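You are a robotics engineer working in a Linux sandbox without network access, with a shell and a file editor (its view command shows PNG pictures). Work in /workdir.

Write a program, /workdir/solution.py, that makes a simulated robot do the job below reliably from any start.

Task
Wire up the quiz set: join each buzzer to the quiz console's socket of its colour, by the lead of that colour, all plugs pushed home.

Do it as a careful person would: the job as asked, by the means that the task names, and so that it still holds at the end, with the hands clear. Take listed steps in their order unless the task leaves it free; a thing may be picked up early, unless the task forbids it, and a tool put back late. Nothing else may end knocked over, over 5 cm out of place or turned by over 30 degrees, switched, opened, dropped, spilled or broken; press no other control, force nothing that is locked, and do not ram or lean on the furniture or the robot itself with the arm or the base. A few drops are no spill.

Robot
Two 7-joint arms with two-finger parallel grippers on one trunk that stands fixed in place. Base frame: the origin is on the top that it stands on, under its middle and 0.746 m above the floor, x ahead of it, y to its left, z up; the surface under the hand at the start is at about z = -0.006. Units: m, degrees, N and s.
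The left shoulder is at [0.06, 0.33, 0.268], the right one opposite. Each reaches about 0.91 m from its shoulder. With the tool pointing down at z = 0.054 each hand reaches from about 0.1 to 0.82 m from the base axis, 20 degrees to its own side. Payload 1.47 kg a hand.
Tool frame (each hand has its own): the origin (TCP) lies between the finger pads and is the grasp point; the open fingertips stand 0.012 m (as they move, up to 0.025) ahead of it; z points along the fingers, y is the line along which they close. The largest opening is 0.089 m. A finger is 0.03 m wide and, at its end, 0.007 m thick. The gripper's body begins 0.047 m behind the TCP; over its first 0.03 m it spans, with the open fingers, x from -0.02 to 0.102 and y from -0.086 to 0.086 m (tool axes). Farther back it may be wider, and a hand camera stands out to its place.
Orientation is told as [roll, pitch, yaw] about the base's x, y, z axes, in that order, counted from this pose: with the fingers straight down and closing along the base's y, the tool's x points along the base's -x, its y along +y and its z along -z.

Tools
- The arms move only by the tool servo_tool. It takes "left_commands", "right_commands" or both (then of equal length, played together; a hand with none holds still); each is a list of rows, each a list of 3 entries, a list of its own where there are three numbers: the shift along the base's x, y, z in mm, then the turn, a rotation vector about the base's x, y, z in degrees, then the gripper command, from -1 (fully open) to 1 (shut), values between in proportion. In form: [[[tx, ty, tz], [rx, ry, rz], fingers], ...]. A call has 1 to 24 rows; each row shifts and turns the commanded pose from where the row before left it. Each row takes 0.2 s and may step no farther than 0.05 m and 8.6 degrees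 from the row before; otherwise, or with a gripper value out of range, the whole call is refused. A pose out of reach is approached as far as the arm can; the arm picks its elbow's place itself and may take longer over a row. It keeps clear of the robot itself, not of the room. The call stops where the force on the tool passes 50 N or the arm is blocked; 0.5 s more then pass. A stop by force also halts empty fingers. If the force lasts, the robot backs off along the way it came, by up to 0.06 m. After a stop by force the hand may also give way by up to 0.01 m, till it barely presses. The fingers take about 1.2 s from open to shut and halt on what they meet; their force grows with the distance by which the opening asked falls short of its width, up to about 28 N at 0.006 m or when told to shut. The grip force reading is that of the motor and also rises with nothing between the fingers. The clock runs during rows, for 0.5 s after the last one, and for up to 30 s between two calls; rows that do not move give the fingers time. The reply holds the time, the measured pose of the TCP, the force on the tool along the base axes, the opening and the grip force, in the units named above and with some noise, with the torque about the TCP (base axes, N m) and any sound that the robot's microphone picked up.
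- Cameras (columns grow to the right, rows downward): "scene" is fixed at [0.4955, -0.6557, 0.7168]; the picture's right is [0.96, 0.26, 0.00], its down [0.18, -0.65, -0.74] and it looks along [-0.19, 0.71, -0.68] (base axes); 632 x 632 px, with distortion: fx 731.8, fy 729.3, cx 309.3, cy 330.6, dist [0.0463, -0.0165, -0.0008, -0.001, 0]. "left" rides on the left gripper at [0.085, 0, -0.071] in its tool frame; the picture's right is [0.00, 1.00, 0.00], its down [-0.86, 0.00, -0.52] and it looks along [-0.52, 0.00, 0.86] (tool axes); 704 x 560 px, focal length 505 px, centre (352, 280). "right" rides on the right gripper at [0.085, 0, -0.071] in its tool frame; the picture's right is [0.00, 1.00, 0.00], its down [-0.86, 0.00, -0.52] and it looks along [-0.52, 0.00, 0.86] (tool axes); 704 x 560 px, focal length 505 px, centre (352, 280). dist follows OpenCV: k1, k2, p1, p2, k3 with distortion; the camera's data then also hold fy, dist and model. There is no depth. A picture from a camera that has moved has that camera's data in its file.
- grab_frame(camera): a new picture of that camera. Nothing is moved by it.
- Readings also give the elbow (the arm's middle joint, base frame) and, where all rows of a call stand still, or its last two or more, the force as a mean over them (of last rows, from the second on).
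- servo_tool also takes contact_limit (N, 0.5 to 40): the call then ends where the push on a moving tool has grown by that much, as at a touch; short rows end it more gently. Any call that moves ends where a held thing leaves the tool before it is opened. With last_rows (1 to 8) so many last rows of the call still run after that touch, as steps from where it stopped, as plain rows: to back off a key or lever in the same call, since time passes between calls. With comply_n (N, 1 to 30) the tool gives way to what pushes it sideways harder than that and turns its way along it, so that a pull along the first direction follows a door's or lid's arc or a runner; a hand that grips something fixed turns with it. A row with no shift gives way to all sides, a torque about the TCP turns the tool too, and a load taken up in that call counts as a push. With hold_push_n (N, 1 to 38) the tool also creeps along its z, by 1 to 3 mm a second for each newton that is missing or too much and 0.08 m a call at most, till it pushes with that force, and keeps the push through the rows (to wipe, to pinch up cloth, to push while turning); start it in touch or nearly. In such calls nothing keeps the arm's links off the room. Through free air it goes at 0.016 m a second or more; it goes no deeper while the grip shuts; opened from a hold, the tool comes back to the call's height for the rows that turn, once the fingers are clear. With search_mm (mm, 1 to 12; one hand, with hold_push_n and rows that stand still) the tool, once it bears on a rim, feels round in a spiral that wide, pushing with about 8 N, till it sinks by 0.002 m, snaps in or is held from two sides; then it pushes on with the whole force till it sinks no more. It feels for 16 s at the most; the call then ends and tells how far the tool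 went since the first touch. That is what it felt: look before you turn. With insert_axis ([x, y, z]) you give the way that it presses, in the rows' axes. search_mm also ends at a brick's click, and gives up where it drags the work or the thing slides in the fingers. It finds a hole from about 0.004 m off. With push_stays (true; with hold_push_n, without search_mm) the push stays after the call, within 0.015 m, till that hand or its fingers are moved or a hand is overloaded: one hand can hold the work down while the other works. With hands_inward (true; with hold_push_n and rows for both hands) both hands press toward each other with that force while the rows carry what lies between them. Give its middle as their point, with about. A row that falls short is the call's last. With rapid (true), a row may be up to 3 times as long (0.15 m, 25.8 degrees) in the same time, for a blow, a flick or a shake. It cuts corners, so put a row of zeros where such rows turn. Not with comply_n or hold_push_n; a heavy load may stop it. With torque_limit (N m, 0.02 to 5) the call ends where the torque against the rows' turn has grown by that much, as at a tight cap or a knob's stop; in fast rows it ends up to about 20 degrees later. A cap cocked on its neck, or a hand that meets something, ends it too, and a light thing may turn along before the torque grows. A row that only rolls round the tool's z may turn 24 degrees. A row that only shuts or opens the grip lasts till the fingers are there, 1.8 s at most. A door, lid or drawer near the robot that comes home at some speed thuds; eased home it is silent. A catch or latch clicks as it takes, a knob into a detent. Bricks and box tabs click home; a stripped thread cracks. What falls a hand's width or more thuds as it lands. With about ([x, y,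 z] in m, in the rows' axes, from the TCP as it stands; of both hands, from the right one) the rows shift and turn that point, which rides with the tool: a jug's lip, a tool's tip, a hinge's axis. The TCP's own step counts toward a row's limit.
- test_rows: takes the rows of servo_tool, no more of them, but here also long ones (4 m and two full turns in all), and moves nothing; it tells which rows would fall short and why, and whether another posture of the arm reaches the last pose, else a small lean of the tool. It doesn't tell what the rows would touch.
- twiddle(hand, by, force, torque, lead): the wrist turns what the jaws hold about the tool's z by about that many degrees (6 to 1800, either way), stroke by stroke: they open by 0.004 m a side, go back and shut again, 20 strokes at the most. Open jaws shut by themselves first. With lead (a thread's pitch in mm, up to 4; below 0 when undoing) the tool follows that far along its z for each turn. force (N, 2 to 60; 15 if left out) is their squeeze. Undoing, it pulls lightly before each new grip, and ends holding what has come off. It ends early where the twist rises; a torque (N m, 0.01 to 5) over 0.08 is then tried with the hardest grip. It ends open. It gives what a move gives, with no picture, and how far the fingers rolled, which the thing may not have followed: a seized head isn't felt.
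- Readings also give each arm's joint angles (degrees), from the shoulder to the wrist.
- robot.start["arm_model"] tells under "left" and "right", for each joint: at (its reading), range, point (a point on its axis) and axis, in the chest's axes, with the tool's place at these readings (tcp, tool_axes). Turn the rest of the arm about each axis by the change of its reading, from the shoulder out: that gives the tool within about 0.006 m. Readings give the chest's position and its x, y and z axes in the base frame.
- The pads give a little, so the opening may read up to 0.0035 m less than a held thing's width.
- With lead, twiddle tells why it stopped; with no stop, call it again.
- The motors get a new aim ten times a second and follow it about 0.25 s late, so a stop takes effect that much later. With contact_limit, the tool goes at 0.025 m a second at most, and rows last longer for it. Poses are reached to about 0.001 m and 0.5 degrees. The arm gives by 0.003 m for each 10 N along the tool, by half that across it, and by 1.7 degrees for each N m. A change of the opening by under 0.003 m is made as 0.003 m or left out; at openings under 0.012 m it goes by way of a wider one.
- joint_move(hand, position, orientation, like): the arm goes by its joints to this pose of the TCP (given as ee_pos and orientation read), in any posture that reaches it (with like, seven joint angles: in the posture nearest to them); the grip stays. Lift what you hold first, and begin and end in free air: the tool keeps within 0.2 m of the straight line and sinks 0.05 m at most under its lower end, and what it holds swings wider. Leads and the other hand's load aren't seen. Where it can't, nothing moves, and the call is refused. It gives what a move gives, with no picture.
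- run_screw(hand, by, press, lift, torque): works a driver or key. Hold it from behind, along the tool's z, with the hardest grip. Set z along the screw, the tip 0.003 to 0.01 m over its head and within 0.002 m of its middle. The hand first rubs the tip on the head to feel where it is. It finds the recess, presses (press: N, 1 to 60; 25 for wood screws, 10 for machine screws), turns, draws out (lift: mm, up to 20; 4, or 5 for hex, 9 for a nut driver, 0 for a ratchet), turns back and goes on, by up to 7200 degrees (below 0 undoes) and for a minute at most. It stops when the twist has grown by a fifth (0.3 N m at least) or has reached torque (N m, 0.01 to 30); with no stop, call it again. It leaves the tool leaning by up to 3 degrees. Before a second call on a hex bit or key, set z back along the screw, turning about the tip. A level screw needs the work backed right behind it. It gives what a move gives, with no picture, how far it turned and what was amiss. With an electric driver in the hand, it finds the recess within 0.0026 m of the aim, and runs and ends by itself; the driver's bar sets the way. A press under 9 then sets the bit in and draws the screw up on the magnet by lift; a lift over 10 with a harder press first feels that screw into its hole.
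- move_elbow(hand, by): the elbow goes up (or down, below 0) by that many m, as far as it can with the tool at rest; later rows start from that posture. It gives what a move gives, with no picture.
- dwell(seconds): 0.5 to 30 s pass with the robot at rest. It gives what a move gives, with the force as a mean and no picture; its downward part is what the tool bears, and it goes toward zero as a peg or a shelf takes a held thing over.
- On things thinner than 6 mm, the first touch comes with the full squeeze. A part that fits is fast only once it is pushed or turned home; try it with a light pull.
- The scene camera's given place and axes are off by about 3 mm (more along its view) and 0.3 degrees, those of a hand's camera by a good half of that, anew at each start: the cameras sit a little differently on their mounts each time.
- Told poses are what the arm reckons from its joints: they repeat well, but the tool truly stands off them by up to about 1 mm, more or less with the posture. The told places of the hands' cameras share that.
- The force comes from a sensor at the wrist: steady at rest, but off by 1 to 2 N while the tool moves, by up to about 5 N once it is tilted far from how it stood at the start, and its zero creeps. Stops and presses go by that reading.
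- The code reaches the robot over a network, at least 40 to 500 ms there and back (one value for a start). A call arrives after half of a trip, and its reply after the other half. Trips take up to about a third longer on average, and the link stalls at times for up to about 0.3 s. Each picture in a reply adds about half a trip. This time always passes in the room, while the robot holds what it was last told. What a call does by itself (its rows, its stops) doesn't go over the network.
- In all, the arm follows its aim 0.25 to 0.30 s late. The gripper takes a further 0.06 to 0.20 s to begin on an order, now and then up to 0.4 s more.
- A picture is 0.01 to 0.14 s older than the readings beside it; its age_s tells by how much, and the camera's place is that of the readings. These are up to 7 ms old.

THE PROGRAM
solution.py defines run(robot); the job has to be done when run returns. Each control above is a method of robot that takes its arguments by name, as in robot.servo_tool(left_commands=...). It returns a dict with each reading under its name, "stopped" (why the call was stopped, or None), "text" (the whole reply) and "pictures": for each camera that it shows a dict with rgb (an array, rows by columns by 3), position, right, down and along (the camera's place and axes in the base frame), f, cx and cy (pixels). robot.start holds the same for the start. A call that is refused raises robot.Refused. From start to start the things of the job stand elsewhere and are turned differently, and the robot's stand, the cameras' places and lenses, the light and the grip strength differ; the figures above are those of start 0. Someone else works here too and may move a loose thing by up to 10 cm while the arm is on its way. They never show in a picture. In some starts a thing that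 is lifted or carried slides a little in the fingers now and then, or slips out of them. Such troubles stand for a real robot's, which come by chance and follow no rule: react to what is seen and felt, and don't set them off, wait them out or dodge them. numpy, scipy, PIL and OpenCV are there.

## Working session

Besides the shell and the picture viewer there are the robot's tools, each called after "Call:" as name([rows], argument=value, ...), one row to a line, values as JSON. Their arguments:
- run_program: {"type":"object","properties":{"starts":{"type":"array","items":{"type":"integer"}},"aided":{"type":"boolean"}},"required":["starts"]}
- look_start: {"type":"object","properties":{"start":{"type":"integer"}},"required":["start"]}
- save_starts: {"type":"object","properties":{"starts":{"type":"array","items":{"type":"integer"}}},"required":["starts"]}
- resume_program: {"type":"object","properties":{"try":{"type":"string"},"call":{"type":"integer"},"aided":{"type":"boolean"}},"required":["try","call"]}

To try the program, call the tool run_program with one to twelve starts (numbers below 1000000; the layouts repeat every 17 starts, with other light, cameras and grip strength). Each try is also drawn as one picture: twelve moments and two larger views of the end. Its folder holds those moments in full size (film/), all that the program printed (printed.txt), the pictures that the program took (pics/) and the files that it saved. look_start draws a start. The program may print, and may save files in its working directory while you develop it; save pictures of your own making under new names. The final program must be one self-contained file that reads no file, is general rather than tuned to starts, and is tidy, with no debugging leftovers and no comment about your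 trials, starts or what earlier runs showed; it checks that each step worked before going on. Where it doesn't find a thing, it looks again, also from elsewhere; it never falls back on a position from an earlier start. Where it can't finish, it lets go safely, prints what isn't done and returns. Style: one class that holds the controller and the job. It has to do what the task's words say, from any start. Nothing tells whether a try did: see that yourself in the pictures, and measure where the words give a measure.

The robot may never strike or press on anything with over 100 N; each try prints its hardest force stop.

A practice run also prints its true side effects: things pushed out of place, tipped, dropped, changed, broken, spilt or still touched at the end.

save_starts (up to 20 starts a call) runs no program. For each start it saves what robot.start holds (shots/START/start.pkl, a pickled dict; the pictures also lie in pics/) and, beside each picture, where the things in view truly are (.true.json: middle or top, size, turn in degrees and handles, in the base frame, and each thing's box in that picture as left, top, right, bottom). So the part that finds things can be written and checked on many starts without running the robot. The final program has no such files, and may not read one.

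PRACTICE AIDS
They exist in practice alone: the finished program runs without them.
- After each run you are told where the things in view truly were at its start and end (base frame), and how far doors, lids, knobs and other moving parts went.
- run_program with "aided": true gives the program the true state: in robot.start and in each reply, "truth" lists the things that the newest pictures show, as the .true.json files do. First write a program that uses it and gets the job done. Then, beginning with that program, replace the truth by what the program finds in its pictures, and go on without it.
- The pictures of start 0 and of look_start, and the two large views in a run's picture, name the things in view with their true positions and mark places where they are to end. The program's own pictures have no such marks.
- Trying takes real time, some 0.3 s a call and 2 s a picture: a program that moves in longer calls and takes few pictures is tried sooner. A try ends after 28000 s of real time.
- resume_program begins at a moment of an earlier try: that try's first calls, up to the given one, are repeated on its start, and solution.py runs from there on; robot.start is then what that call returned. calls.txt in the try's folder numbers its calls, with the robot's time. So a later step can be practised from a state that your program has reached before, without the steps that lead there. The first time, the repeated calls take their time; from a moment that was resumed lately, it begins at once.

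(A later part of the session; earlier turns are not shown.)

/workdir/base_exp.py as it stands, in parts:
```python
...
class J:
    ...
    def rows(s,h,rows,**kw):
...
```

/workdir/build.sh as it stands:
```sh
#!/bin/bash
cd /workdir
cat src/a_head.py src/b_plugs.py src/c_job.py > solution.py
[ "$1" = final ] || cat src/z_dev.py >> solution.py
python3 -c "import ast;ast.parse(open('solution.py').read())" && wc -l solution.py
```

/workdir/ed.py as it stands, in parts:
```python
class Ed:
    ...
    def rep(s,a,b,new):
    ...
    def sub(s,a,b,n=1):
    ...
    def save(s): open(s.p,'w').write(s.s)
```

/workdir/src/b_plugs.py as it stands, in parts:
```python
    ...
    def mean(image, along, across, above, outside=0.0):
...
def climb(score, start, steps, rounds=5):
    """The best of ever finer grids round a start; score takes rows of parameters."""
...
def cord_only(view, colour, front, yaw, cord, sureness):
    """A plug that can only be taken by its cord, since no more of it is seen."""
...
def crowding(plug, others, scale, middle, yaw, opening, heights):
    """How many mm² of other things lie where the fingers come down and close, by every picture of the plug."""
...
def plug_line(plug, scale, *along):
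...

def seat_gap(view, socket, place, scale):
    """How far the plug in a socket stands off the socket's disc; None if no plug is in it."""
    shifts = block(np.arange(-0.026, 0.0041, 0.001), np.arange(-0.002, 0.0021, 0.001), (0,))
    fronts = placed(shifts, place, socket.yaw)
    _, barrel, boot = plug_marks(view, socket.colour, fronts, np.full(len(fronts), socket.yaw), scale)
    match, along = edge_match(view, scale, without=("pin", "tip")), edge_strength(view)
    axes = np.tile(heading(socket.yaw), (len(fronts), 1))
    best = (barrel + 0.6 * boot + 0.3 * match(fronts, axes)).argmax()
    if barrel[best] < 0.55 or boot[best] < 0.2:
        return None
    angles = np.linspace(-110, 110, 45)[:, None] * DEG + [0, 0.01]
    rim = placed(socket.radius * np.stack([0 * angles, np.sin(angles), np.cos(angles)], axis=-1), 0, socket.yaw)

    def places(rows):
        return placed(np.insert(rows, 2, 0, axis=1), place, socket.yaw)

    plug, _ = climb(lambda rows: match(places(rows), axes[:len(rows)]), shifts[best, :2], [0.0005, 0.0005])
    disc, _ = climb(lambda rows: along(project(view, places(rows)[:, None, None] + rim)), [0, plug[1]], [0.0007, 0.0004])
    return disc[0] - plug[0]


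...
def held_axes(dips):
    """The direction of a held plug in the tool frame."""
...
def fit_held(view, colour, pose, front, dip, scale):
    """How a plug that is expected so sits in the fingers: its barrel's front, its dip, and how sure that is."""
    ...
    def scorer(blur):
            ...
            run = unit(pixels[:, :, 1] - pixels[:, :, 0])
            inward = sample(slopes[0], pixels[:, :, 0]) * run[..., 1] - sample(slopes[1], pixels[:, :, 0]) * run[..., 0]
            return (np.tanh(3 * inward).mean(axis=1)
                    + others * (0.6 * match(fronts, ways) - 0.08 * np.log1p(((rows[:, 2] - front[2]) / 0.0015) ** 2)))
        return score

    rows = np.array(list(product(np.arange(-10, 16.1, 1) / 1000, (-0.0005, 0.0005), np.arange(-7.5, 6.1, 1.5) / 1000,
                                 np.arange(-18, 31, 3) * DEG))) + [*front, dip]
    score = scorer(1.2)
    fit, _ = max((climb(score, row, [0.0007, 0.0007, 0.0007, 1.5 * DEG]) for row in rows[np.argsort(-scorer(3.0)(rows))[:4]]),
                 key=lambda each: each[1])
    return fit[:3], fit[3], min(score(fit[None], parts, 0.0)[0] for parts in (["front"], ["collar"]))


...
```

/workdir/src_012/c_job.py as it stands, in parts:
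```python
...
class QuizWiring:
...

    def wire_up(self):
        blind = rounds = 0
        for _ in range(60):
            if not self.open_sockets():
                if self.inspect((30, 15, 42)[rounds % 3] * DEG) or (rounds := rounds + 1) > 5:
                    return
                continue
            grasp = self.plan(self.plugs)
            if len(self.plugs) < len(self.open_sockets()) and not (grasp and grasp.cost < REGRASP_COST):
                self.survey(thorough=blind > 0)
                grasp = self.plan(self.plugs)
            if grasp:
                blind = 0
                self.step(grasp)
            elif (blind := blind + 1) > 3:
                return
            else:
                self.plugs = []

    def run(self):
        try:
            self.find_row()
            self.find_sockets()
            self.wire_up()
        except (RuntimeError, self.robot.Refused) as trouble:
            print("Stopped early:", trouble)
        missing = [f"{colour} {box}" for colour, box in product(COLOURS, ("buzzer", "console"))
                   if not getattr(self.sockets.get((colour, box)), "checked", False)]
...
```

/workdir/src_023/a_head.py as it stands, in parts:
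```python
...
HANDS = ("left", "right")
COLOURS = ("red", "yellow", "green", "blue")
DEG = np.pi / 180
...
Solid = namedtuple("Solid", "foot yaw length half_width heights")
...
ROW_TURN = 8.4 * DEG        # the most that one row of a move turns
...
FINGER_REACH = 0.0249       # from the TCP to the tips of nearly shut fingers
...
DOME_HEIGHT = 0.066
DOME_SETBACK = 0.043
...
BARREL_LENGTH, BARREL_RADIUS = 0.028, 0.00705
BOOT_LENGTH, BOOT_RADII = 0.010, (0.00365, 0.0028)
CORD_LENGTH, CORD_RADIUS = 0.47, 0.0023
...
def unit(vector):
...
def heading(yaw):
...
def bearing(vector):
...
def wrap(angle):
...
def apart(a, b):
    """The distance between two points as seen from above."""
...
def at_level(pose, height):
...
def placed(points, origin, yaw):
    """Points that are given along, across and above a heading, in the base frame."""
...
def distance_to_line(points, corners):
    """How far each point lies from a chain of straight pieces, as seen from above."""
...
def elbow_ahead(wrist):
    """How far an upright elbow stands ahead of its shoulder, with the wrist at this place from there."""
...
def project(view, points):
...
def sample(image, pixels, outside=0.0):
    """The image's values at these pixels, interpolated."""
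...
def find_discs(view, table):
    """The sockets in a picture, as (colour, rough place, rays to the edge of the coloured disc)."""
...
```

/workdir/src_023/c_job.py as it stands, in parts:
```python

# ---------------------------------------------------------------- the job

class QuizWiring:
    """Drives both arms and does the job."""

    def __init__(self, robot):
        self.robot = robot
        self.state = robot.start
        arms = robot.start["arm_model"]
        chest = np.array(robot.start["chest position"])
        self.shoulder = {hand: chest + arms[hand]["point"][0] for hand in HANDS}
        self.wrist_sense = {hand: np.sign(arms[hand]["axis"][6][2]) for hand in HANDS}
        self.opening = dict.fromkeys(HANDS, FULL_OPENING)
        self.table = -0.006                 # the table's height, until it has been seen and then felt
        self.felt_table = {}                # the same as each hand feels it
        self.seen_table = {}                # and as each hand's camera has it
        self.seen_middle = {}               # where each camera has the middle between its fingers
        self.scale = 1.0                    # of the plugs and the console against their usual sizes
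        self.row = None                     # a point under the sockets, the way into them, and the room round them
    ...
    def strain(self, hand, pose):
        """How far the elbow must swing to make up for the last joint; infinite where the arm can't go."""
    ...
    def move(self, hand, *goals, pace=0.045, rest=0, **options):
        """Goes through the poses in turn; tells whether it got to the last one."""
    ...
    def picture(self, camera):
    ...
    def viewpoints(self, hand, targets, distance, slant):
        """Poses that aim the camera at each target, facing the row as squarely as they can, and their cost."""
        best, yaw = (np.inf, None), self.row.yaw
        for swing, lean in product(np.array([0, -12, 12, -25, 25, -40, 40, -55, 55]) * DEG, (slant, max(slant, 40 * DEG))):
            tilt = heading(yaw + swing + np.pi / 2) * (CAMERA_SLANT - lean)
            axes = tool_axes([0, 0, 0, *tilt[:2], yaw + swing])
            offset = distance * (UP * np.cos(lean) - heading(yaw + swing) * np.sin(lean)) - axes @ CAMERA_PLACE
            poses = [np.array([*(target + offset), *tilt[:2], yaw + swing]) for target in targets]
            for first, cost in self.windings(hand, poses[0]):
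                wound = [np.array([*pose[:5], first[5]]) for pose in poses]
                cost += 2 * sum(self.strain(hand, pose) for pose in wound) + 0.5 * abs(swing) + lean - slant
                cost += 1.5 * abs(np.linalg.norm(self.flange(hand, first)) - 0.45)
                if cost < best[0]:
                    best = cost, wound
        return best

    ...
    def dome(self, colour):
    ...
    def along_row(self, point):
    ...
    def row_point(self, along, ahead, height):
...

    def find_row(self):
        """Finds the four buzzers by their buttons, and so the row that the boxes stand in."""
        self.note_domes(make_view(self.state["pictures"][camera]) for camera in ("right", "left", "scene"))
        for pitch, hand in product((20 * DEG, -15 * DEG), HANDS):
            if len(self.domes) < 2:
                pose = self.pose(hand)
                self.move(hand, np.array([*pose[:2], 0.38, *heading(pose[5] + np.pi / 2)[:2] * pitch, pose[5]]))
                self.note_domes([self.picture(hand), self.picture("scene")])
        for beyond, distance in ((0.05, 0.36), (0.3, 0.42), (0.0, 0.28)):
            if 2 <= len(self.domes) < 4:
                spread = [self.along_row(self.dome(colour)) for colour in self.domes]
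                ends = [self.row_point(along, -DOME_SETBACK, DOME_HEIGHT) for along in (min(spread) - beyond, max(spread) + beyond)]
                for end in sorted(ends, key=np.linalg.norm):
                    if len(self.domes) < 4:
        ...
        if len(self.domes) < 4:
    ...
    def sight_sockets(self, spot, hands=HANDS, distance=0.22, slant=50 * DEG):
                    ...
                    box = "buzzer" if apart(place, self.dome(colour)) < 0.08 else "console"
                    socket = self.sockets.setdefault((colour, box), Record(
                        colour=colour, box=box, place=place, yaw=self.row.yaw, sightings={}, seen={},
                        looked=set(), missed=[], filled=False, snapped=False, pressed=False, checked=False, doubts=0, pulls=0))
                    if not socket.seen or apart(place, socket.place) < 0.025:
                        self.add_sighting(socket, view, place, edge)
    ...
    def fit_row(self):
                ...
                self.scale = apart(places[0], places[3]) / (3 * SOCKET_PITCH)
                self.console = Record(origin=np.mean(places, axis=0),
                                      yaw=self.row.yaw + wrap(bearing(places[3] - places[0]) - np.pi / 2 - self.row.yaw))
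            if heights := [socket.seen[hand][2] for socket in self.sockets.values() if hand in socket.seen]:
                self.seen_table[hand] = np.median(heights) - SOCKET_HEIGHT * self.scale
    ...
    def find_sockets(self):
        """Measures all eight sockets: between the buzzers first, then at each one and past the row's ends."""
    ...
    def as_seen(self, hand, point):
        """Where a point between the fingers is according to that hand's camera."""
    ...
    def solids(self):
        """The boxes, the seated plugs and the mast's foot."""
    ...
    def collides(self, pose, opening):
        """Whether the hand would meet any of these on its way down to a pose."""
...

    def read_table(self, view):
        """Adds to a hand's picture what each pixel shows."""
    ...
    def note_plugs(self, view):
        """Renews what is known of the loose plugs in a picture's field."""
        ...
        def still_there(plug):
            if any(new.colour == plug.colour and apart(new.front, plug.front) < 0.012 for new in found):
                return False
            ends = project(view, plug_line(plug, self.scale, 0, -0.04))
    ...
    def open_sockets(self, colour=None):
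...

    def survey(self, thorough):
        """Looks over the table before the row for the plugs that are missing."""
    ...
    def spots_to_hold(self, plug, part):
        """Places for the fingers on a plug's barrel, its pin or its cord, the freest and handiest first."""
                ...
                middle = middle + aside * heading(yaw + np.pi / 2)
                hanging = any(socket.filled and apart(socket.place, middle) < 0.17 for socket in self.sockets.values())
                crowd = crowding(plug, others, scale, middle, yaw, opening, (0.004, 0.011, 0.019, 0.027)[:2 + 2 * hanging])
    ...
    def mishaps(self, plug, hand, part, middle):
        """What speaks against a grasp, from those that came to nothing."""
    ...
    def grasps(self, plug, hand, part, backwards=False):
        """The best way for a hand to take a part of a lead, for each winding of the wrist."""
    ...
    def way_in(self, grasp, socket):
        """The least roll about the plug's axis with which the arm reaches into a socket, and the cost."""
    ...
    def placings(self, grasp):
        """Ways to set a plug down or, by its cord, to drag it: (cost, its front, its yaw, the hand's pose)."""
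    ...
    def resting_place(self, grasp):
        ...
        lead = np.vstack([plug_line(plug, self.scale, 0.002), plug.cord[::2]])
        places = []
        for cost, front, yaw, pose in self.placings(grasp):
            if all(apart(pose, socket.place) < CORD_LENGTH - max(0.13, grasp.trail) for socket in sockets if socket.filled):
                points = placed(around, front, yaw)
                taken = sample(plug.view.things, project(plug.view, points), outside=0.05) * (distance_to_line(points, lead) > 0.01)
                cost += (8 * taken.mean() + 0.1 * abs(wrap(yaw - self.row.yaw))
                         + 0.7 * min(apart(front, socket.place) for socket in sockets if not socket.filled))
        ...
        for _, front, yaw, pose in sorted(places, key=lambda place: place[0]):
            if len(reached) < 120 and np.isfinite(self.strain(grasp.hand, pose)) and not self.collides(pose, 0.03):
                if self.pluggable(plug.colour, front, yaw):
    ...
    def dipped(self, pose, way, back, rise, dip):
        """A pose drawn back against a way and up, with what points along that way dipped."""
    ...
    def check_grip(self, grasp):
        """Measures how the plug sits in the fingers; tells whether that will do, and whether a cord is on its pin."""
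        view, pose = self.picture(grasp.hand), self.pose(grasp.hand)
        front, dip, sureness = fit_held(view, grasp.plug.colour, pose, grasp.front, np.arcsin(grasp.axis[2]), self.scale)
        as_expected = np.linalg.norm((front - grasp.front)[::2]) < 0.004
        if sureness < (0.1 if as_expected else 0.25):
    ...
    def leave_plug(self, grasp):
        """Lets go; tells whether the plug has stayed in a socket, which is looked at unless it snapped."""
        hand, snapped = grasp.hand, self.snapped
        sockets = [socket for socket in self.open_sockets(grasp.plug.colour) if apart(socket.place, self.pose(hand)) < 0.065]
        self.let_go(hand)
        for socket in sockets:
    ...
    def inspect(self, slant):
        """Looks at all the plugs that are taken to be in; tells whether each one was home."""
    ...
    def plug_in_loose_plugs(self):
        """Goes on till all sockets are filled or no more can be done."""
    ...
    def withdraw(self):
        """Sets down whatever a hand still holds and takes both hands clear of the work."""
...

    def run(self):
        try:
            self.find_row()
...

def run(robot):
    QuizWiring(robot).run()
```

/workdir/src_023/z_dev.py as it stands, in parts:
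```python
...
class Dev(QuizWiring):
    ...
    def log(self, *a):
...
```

```bash
cd /workdir && ./build.sh final && awk 'length>120{print FILENAME":"FNR": "length}' solution.py | wc -l; awk 'length>120{print FNR": "$0}' solution.py; python3 -m pyflakes solution.py; python3 - <<'E'
import ast,re
s=open('/workdir/solution.py').read(); t=ast.parse(s)
names=[n.name for n in ast.walk(t) if isinstance(n,ast.FunctionDef)]
for n in t.body:
    if isinstance(n,ast.Assign):
        names+=[x.id for x in ast.walk(n.targets[0]) if isinstance(x,ast.Name)]
print([n for n in names if len(re.findall(r'\b'+n+r'\b',s))<2])
E
```

```text
1613 solution.py
35
27: MAST = [Solid(np.zeros(3), 0.0, (-0.11, 0.072), 0.035, (0, 0.122)), Solid(np.zeros(3), 0.0, (-0.055, 0.055), 0.055, (0, 0.07)),
560:     disc, _ = climb(lambda rows: along(project(view, places(rows)[:, None, None] + rim)), [0, plug[1]], [0.0007, 0.0004])
599:     fit, _ = max((climb(score, row, [0.0007, 0.0007, 0.0007, 1.5 * DEG]) for row in rows[np.argsort(-scorer(3.0)(rows))[:4]]),
677:         elbow = placed((elbow_ahead(lifted), -0.4 * np.sign(twist) * np.sin(swing), 0), self.shoulder[hand], bearing(flange))
729:             if np.linalg.norm(steps[:, :3], axis=1).max() <= pace and np.linalg.norm(steps[:, 3:], axis=1).max() < ROW_TURN:
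803:         outward, domes = heading(yaw + np.array([0, 90, -90]) * DEG), np.array([self.dome(colour) for colour in self.domes])
823:         for swing, lean in product(np.array([0, -12, 12, -25, 25, -40, 40, -55, 55]) * DEG, (slant, max(slant, 40 * DEG))):
886:                 ends = [self.row_point(along, -DOME_SETBACK, DOME_HEIGHT) for along in (min(spread) - beyond, max(spread) + beyond)]
902:                         looked=set(), missed=[], filled=False, snapped=False, pressed=False, checked=False, doubts=0, pulls=0))
924:                                       yaw=self.row.yaw + wrap(bearing(places[3] - places[0]) - np.pi / 2 - self.row.yaw))
971:                 solids.append(Solid(socket.place, socket.yaw, (-0.04 * size, 0), 0.0075 * size, (0.02 * size, 0.036 * size)))
1014:         known = sorted(found + [plug for plug in self.plugs if still_there(plug)], key=lambda plug: -min(plug.sureness, 1.4))
1052:                     yield cord_only(view, colour, cord[0] + (BARREL_LENGTH + BOOT_LENGTH) * heading(yaw), yaw, cord[:-6], 1.0)
1060:             others = [other for other in self.plugs if other.colour != plug.colour or apart(other.front, plug.front) > 0.012]
1068:                 places = [(8 * abs(along - stations[0]), 0.0, plug_line(plug, scale, along)[0], plug.yaw) for along in stations]
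1074:                 crowd = crowding(plug, others, scale, middle, yaw, opening, (0.004, 0.011, 0.019, 0.027)[:2 + 2 * hanging])
1095:         radial = unit((spot.middle - self.shoulder[hand]) * [1, 1, 0]) * np.sign(apart(spot.middle, self.shoulder[hand]) - 0.3)
1108:         spots = [(spot.cost + self.mishaps(plug, hand, part, spot.middle), spot) for spot in self.spots_to_hold(plug, part)]
1135:         rolls = [(abs(roll) + 0.6 * socket.missed.count((grasp.hand, roll)), roll) for roll in np.arange(-35, 36, 7) * DEG]
1172:         return min((option for option in options if np.isfinite(option.cost)), key=lambda option: option.cost, default=None)
1181:                 position, tilt = placed(grasp.pose[:3] - plug.front, front, spin), placed([*grasp.pose[3:5], 0], 0, spin)
1198:         return any(np.isfinite(self.way_in(grasp, socket)[1]) for hand in HANDS for grasp in self.grasps(plug, hand, "barrel")
1208:             if all(apart(pose, socket.place) < CORD_LENGTH - max(0.13, grasp.trail) for socket in sockets if socket.filled):
1210:                 taken = sample(plug.view.things, project(plug.view, points), outside=0.05) * (distance_to_line(points, lead) > 0.01)
1285:         seated = [socket.place - np.outer((0, 0.045), heading(socket.yaw)) for socket in self.sockets.values() if socket.filled]
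1299:             poses = [self.dipped(grasp.pose, way, back, rise, share * dip * DEG * (grasp.part == "barrel")) for share in (1, 0)]
1300:             poses = [pose for pose in poses if np.isfinite(self.strain(hand, pose)) and not self.collides(pose, grasp.width)]
1340:         front, dip, sureness = fit_held(view, grasp.plug.colour, pose, grasp.front, np.arcsin(grasp.axis[2]), self.scale)
1426:         sockets = [socket for socket in self.open_sockets(grasp.plug.colour) if apart(socket.place, self.pose(hand)) < 0.065]
1438:             option = Record(hand=hand, pose=before + [0, 0, 0, 0, 0, 2 * np.pi * turns], socket=socket, part="barrel", opening=0.028,
1483:             grasp.plug.cord, grasp.middle, grasp.trail = plug_line(grasp.plug, self.scale, -0.04, -0.07, -0.1), grasp.plug.front, 0.0
1496:             empty = any(colour == socket.colour and apart(place, socket.place) < 0.015 for colour, place, _ in find_discs(view, view.table))
1509:         sockets = sorted((socket for socket in self.sockets.values() if socket.filled), key=lambda each: self.along_row(each.place))
1527:         near = [new for new in self.note_plugs(view) if new.colour == plug.colour and apart(new.front, plug.front) < 0.012]
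1588:                 self.move(hand, np.array([*pose[:2], self.table + FINGER_REACH, *pose[3:]]), pace=0.004, contact_limit=3)
['__init__']
python3.13: No module named pyflakes
```

```bash
cd /workdir && python3 - <<'E'
from ed import Ed
e=Ed('a_head.py')
e.sub('''MAST = [Solid(np.zeros(3), 0.0, (-0.11, 0.072), 0.035, (0, 0.122)), Solid(np.zeros(3), 0.0, (-0.055, 0.055), 0.055, (0, 0.07)),
''','''MAST = [Solid(np.zeros(3), 0.0, (-0.11, 0.072), 0.035, (0, 0.122)),
        Solid(np.zeros(3), 0.0, (-0.055, 0.055), 0.055, (0, 0.07)),
''')
e.save()
e=Ed('b_plugs.py')
e.sub('''    disc, _ = climb(lambda rows: along(project(view, places(rows)[:, None, None] + rim)), [0, plug[1]], [0.0007, 0.0004])
''','''    disc, _ = climb(lambda rows: along(project(view, places(rows)[:, None, None] + rim)),
                    [0, plug[1]], [0.0007, 0.0004])
''')
e.sub('''    score = scorer(1.2)
    fit, _ = max((climb(score, row, [0.0007, 0.0007, 0.0007, 1.5 * DEG]) for row in rows[np.argsort(-scorer(3.0)(rows))[:4]]),
                 key=lambda each: each[1])
''','''    score, rough = scorer(1.2), rows[np.argsort(-scorer(3.0)(rows))[:4]]
    fit, _ = max((climb(score, row, [0.0007, 0.0007, 0.0007, 1.5 * DEG]) for row in rough), key=lambda each: each[1])
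''')
e.save()
e=Ed('c_job.py')
e.sub('''        elbow = placed((elbow_ahead(lifted), -0.4 * np.sign(twist) * np.sin(swing), 0), self.shoulder[hand], bearing(flange))
''','''        aside = -0.4 * np.sign(twist) * np.sin(swing)
        elbow = placed((elbow_ahead(lifted), aside, 0), self.shoulder[hand], bearing(flange))
''')
e.sub('''            if np.linalg.norm(steps[:, :3], axis=1).max() <= pace and np.linalg.norm(steps[:, 3:], axis=1).max() < ROW_TURN:
''','''            longest_shift, widest_turn = np.linalg.norm(steps.reshape(-1, 2, 3), axis=2).max(axis=0)
            if longest_shift <= pace and widest_turn < ROW_TURN:
''')
e.sub('''        outward, domes = heading(yaw + np.array([0, 90, -90]) * DEG), np.array([self.dome(colour) for colour in self.domes])
''','''        outward = heading(yaw + np.array([0, 90, -90]) * DEG)
        domes = np.array([self.dome(colour) for colour in self.domes])
''')
e.sub('''        best, yaw = (np.inf, None), self.row.yaw
        for swing, lean in product(np.array([0, -12, 12, -25, 25, -40, 40, -55, 55]) * DEG, (slant, max(slant, 40 * DEG))):
''','''        best, yaw = (np.inf, None), self.row.yaw
        swings = np.array([0, -12, 12, -25, 25, -40, 40, -55, 55]) * DEG
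        for swing, lean in product(swings, (slant, max(slant, 40 * DEG))):
''')
e.sub('''                ends = [self.row_point(along, -DOME_SETBACK, DOME_HEIGHT) for along in (min(spread) - beyond, max(spread) + beyond)]
''','''                ends = [self.row_point(along, -DOME_SETBACK, DOME_HEIGHT)
                        for along in (min(spread) - beyond, max(spread) + beyond)]
''')
e.sub('''                    socket = self.sockets.setdefault((colour, box), Record(
                        colour=colour, box=box, place=place, yaw=self.row.yaw, sightings={}, seen={},
                        looked=set(), missed=[], filled=False, snapped=False, pressed=False, checked=False, doubts=0, pulls=0))
''','''                    socket = self.sockets.setdefault((colour, box), new_socket(colour, box, place, self.row.yaw))
''')
e.sub('''# ---------------------------------------------------------------- the job

''','''# ---------------------------------------------------------------- the job

def new_socket(colour, box, place, yaw):
    """What is known of a socket when it is first seen."""
    return Record(colour=colour, box=box, place=place, yaw=yaw,
                  sightings={},     # for each hand: the latest sights of its disc
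                  seen={},          # and the place that they give
                  looked=set(),     # the hands that were sent to look at it
                  missed=[],        # the hands and rolls that didn't get to it
                  filled=False,     # whether a plug is taken to be in it,
                  snapped=False,    # was heard to snap home,
                  pressed=False,    # was pressed from behind
                  checked=False,    # and was seen to be home
                  doubts=0,         # how often that plug couldn't be made out
                  pulls=0)          # how often it was pulled out for a new push


''')
e.sub('''                self.console = Record(origin=np.mean(places, axis=0),
                                      yaw=self.row.yaw + wrap(bearing(places[3] - places[0]) - np.pi / 2 - self.row.yaw))
''','''                yaw = self.row.yaw + wrap(bearing(places[3] - places[0]) - np.pi / 2 - self.row.yaw)
                self.console = Record(origin=np.mean(places, axis=0), yaw=yaw)
''')
e.sub('''                solids.append(Solid(socket.place, socket.yaw, (-0.04 * size, 0), 0.0075 * size, (0.02 * size, 0.036 * size)))
''','''                solids.append(Solid(socket.place, socket.yaw, (-0.04 * size, 0), 0.0075 * size,
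                                    (0.02 * size, 0.036 * size)))
''')
e.sub('''        known = sorted(found + [plug for plug in self.plugs if still_there(plug)], key=lambda plug: -min(plug.sureness, 1.4))
''','''        known = sorted([*found, *filter(still_there, self.plugs)], key=lambda plug: -min(plug.sureness, 1.4))
''')
e.sub('''                    yield cord_only(view, colour, cord[0] + (BARREL_LENGTH + BOOT_LENGTH) * heading(yaw), yaw, cord[:-6], 1.0)
''','''                    front = cord[0] + (BARREL_LENGTH + BOOT_LENGTH) * heading(yaw)
                    yield cord_only(view, colour, front, yaw, cord[:-6], 1.0)
''')
e.sub('''            others = [other for other in self.plugs if other.colour != plug.colour or apart(other.front, plug.front) > 0.012]
''','''            others = [other for other in self.plugs if not same_plug(other, plug)]
''')
e.sub('''            if any(new.colour == plug.colour and apart(new.front, plug.front) < 0.012 for new in found):
''','''            if any(same_plug(new, plug) for new in found):
''')
e.sub('''        near = [new for new in self.note_plugs(view) if new.colour == plug.colour and apart(new.front, plug.front) < 0.012]
''','''        near = [new for new in self.note_plugs(view) if same_plug(new, plug)]
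''')
e.sub('''                places = [(8 * abs(along - stations[0]), 0.0, plug_line(plug, scale, along)[0], plug.yaw) for along in stations]
''','''                places = [(8 * abs(along - stations[0]), 0.0, plug_line(plug, scale, along)[0], plug.yaw)
                          for along in stations]
''')
e.sub('''                crowd = crowding(plug, others, scale, middle, yaw, opening, (0.004, 0.011, 0.019, 0.027)[:2 + 2 * hanging])
''','''                heights = (0.004, 0.011, 0.019, 0.027) if hanging else (0.004, 0.011)
                crowd = crowding(plug, others, scale, middle, yaw, opening, heights)
''')
e.sub('''        radial = unit((spot.middle - self.shoulder[hand]) * [1, 1, 0]) * np.sign(apart(spot.middle, self.shoulder[hand]) - 0.3)
''','''        outward = (spot.middle - self.shoulder[hand]) * [1, 1, 0]
        radial = unit(outward) * np.sign(np.linalg.norm(outward) - 0.3)
''')
e.sub('''        spots = [(spot.cost + self.mishaps(plug, hand, part, spot.middle), spot) for spot in self.spots_to_hold(plug, part)]
''','''        spots = [(spot.cost + self.mishaps(plug, hand, part, spot.middle), spot)
                 for spot in self.spots_to_hold(plug, part)]
''')
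e.sub('''        rolls = [(abs(roll) + 0.6 * socket.missed.count((grasp.hand, roll)), roll) for roll in np.arange(-35, 36, 7) * DEG]
''','''        rolls = [(abs(roll) + 0.6 * socket.missed.count((grasp.hand, roll)), roll)
                 for roll in np.arange(-35, 36, 7) * DEG]
''')
e.sub('''        return min((option for option in options if np.isfinite(option.cost)), key=lambda option: option.cost, default=None)
''','''        possible = [option for option in options if np.isfinite(option.cost)]
        return min(possible, key=lambda option: option.cost, default=None)
''')
e.sub('''                position, tilt = placed(grasp.pose[:3] - plug.front, front, spin), placed([*grasp.pose[3:5], 0], 0, spin)
''','''                position = placed(grasp.pose[:3] - plug.front, front, spin)
                tilt = placed([*grasp.pose[3:5], 0], 0, spin)
''')
e.sub('''        return any(np.isfinite(self.way_in(grasp, socket)[1]) for hand in HANDS for grasp in self.grasps(plug, hand, "barrel")
                   if not grasp.lean for socket in self.open_sockets(colour))
''','''        grasps = (grasp for hand in HANDS for grasp in self.grasps(plug, hand, "barrel") if not grasp.lean)
        return any(self.way_in(grasp, socket)[1] < np.inf for grasp in grasps for socket in self.open_sockets(colour))
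''')
e.sub('''        places = []
        for cost, front, yaw, pose in self.placings(grasp):
            if all(apart(pose, socket.place) < CORD_LENGTH - max(0.13, grasp.trail) for socket in sockets if socket.filled):
                points = placed(around, front, yaw)
                taken = sample(plug.view.things, project(plug.view, points), outside=0.05) * (distance_to_line(points, lead) > 0.01)
''','''        places, tether = [], CORD_LENGTH - max(0.13, grasp.trail)
        for cost, front, yaw, pose in self.placings(grasp):
            if all(apart(pose, socket.place) < tether for socket in sockets if socket.filled):
                points = placed(around, front, yaw)
                taken = sample(plug.view.things, project(plug.view, points), outside=0.05)
                taken[distance_to_line(points, lead) <= 0.01] = 0
''')
e.sub('''        seated = [socket.place - np.outer((0, 0.045), heading(socket.yaw)) for socket in self.sockets.values() if socket.filled]
''','''        seated = [socket.place - np.outer((0, 0.045), heading(socket.yaw)) for socket in self.filled_sockets()]
''')
e.sub('''any(socket.filled and apart(socket.place, middle) < 0.17 for socket in self.sockets.values())''',
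      '''any(apart(socket.place, middle) < 0.17 for socket in self.filled_sockets())''')
e.sub('''    def survey(self, thorough):''','''    def filled_sockets(self):
        return [socket for socket in self.sockets.values() if socket.filled]

    def survey(self, thorough):''')
e.sub('''            poses = [self.dipped(grasp.pose, way, back, rise, share * dip * DEG * (grasp.part == "barrel")) for share in (1, 0)]
            poses = [pose for pose in poses if np.isfinite(self.strain(hand, pose)) and not self.collides(pose, grasp.width)]
''','''            dips = (dip * DEG, 0.0) if grasp.part == "barrel" else (0.0,)
            poses = [self.dipped(grasp.pose, way, back, rise, each) for each in dips]
            poses = [pose for pose in poses if self.can_stand(hand, pose, grasp.width)]
''')
e.sub('''if len(reached) < 120 and np.isfinite(self.strain(grasp.hand, pose)) and not self.collides(pose, 0.03):''',
      '''if len(reached) < 120 and self.can_stand(grasp.hand, pose, 0.03):''')
e.sub('''    def read_table(self, view):''','''    def can_stand(self, hand, pose, opening):
        return np.isfinite(self.strain(hand, pose)) and not self.collides(pose, opening)

    def read_table(self, view):''')
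e.sub('''        view, pose = self.picture(grasp.hand), self.pose(grasp.hand)
        front, dip, sureness = fit_held(view, grasp.plug.colour, pose, grasp.front, np.arcsin(grasp.axis[2]), self.scale)
''','''        view, pose, dip = self.picture(grasp.hand), self.pose(grasp.hand), np.arcsin(grasp.axis[2])
        front, dip, sureness = fit_held(view, grasp.plug.colour, pose, grasp.front, dip, self.scale)
''')
e.sub('''        hand, snapped = grasp.hand, self.snapped
        sockets = [socket for socket in self.open_sockets(grasp.plug.colour) if apart(socket.place, self.pose(hand)) < 0.065]
''','''        hand, snapped, pose = grasp.hand, self.snapped, self.pose(grasp.hand)
        sockets = [socket for socket in self.open_sockets(grasp.plug.colour) if apart(socket.place, pose) < 0.065]
''')
e.sub('''            option = Record(hand=hand, pose=before + [0, 0, 0, 0, 0, 2 * np.pi * turns], socket=socket, part="barrel", opening=0.028,
                            front=self.as_seen(hand, [-behind, 0, FINGER_REACH - 0.0065]), axis=held_axes(0.0))
''','''            option = Record(hand=hand, pose=before + [0, 0, 0, 0, 0, 2 * np.pi * turns], socket=socket, part="barrel",
                            front=self.as_seen(hand, [-behind, 0, FINGER_REACH - 0.0065]), axis=held_axes(0.0),
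                            opening=0.028)
''')
e.sub('''            grasp.plug.cord, grasp.middle, grasp.trail = plug_line(grasp.plug, self.scale, -0.04, -0.07, -0.1), grasp.plug.front, 0.0
''','''            grasp.plug.cord = plug_line(grasp.plug, self.scale, -0.04, -0.07, -0.1)
            grasp.middle, grasp.trail = grasp.plug.front, 0.0
''')
e.sub('''            empty = any(colour == socket.colour and apart(place, socket.place) < 0.015 for colour, place, _ in find_discs(view, view.table))
''','''            empty = any(colour == socket.colour and apart(place, socket.place) < 0.015
                        for colour, place, _ in find_discs(view, view.table))
''')
e.sub('''        sockets = sorted((socket for socket in self.sockets.values() if socket.filled), key=lambda each: self.along_row(each.place))
''','''        sockets = sorted(self.filled_sockets(), key=lambda socket: self.along_row(socket.place))
''')
e.sub('''                pose = self.pose(hand)
                self.move(hand, np.array([*pose[:2], self.table + FINGER_REACH, *pose[3:]]), pace=0.004, contact_limit=3)
''','''                self.move(hand, at_level(self.pose(hand), self.table + FINGER_REACH), pace=0.004, contact_limit=3)
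''')
e.rep('''    def run(self):
''','''def run(robot):''','''    def wire_up(self):
        """Plugs in and inspects by turns, till all the plugs are seen to be home."""
        for slant in np.array([30, 40, 22] * 2) * DEG:
            try:
                self.plug_in_loose_plugs()
                if self.inspect(slant) and not self.open_sockets():
                    return
            except self.robot.Refused as refusal:
                print("A move was refused:", refusal)
                self.withdraw()

    def run(self):
        """The whole job; however it ends, the hands let go and what is left undone is told."""
        try:
            self.find_row()
            self.find_sockets()
            self.wire_up()
        except Exception as trouble:
            print("Stopped early:", trouble)
        with suppress(self.robot.Refused):
            self.withdraw()
        undone = [f"{colour} lead at the {box}" for colour, box in product(COLOURS, ("buzzer", "console"))
                  if not getattr(self.sockets.get((colour, box)), "checked", False)]
        print("Not seen to be home: " + ", ".join(undone) if undone else "All eight plugs are home.")


''')
e.save()
e=Ed('b_plugs.py')
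e.sub('''def seat_gap(view''','''def same_plug(one, other):
    return one.colour == other.colour and apart(one.front, other.front) < 0.012


def seat_gap(view''')
e.save()
e=Ed('z_dev.py')
e.sub('''    def find_row(self):
''','''    def wire_up(self):
        try:
            super().wire_up()
        except Exception:
            self.log(traceback.format_exc())
            raise

    def find_row(self):
''')
e.save()
E
./build.sh final; awk 'length>120{print FNR": "$0}' solution.py; python3 t_seq.py 23.118 140 30 31 32; python3 t_plan.py 23.118:31 250; ./build.sh dev
```

```text
1661 solution.py
30 red 0 ('left', 'barrel', array([373.,  75.,  16.]), array([-0., -0., 11.]), 'buzzer', np.float64(5.85), True) 0.5s
31 red 1 ('left', 'barrel', array([375.,  72.,  16.]), array([-0., -0.,  7.]), 'buzzer', np.float64(3.84), True) 0.5s
31 green 0 ('right', 'pin', array([ 388., -331.,   16.]), array([ -0.,  -0., 299.]), None, np.float64(2.83), False) 0.9s
32 red 0 ('left', 'barrel', array([363.,  73.,  16.]), array([-0., -0., 19.]), 'buzzer', np.float64(5.15), True) 0.6s
[('red', array([ 0.392,  0.074, -0.002]), 7), ('green', array([ 0.376, -0.307, -0.002]), 299)] 0.4s
red ('left', 'barrel', array([375.,  72.,  16.]), array([-0., -0.,  7.]), 'buzzer', np.float64(3.84), True) 0.1s
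green ('right', 'pin', array([ 388., -331.,   16.]), array([ -0.,  -0., 299.]), None, np.float64(2.83), False) 0.5s
  rest [ 420. -223.   16.] [  0.   0. 362.] 0.2s
1891 solution.py
```

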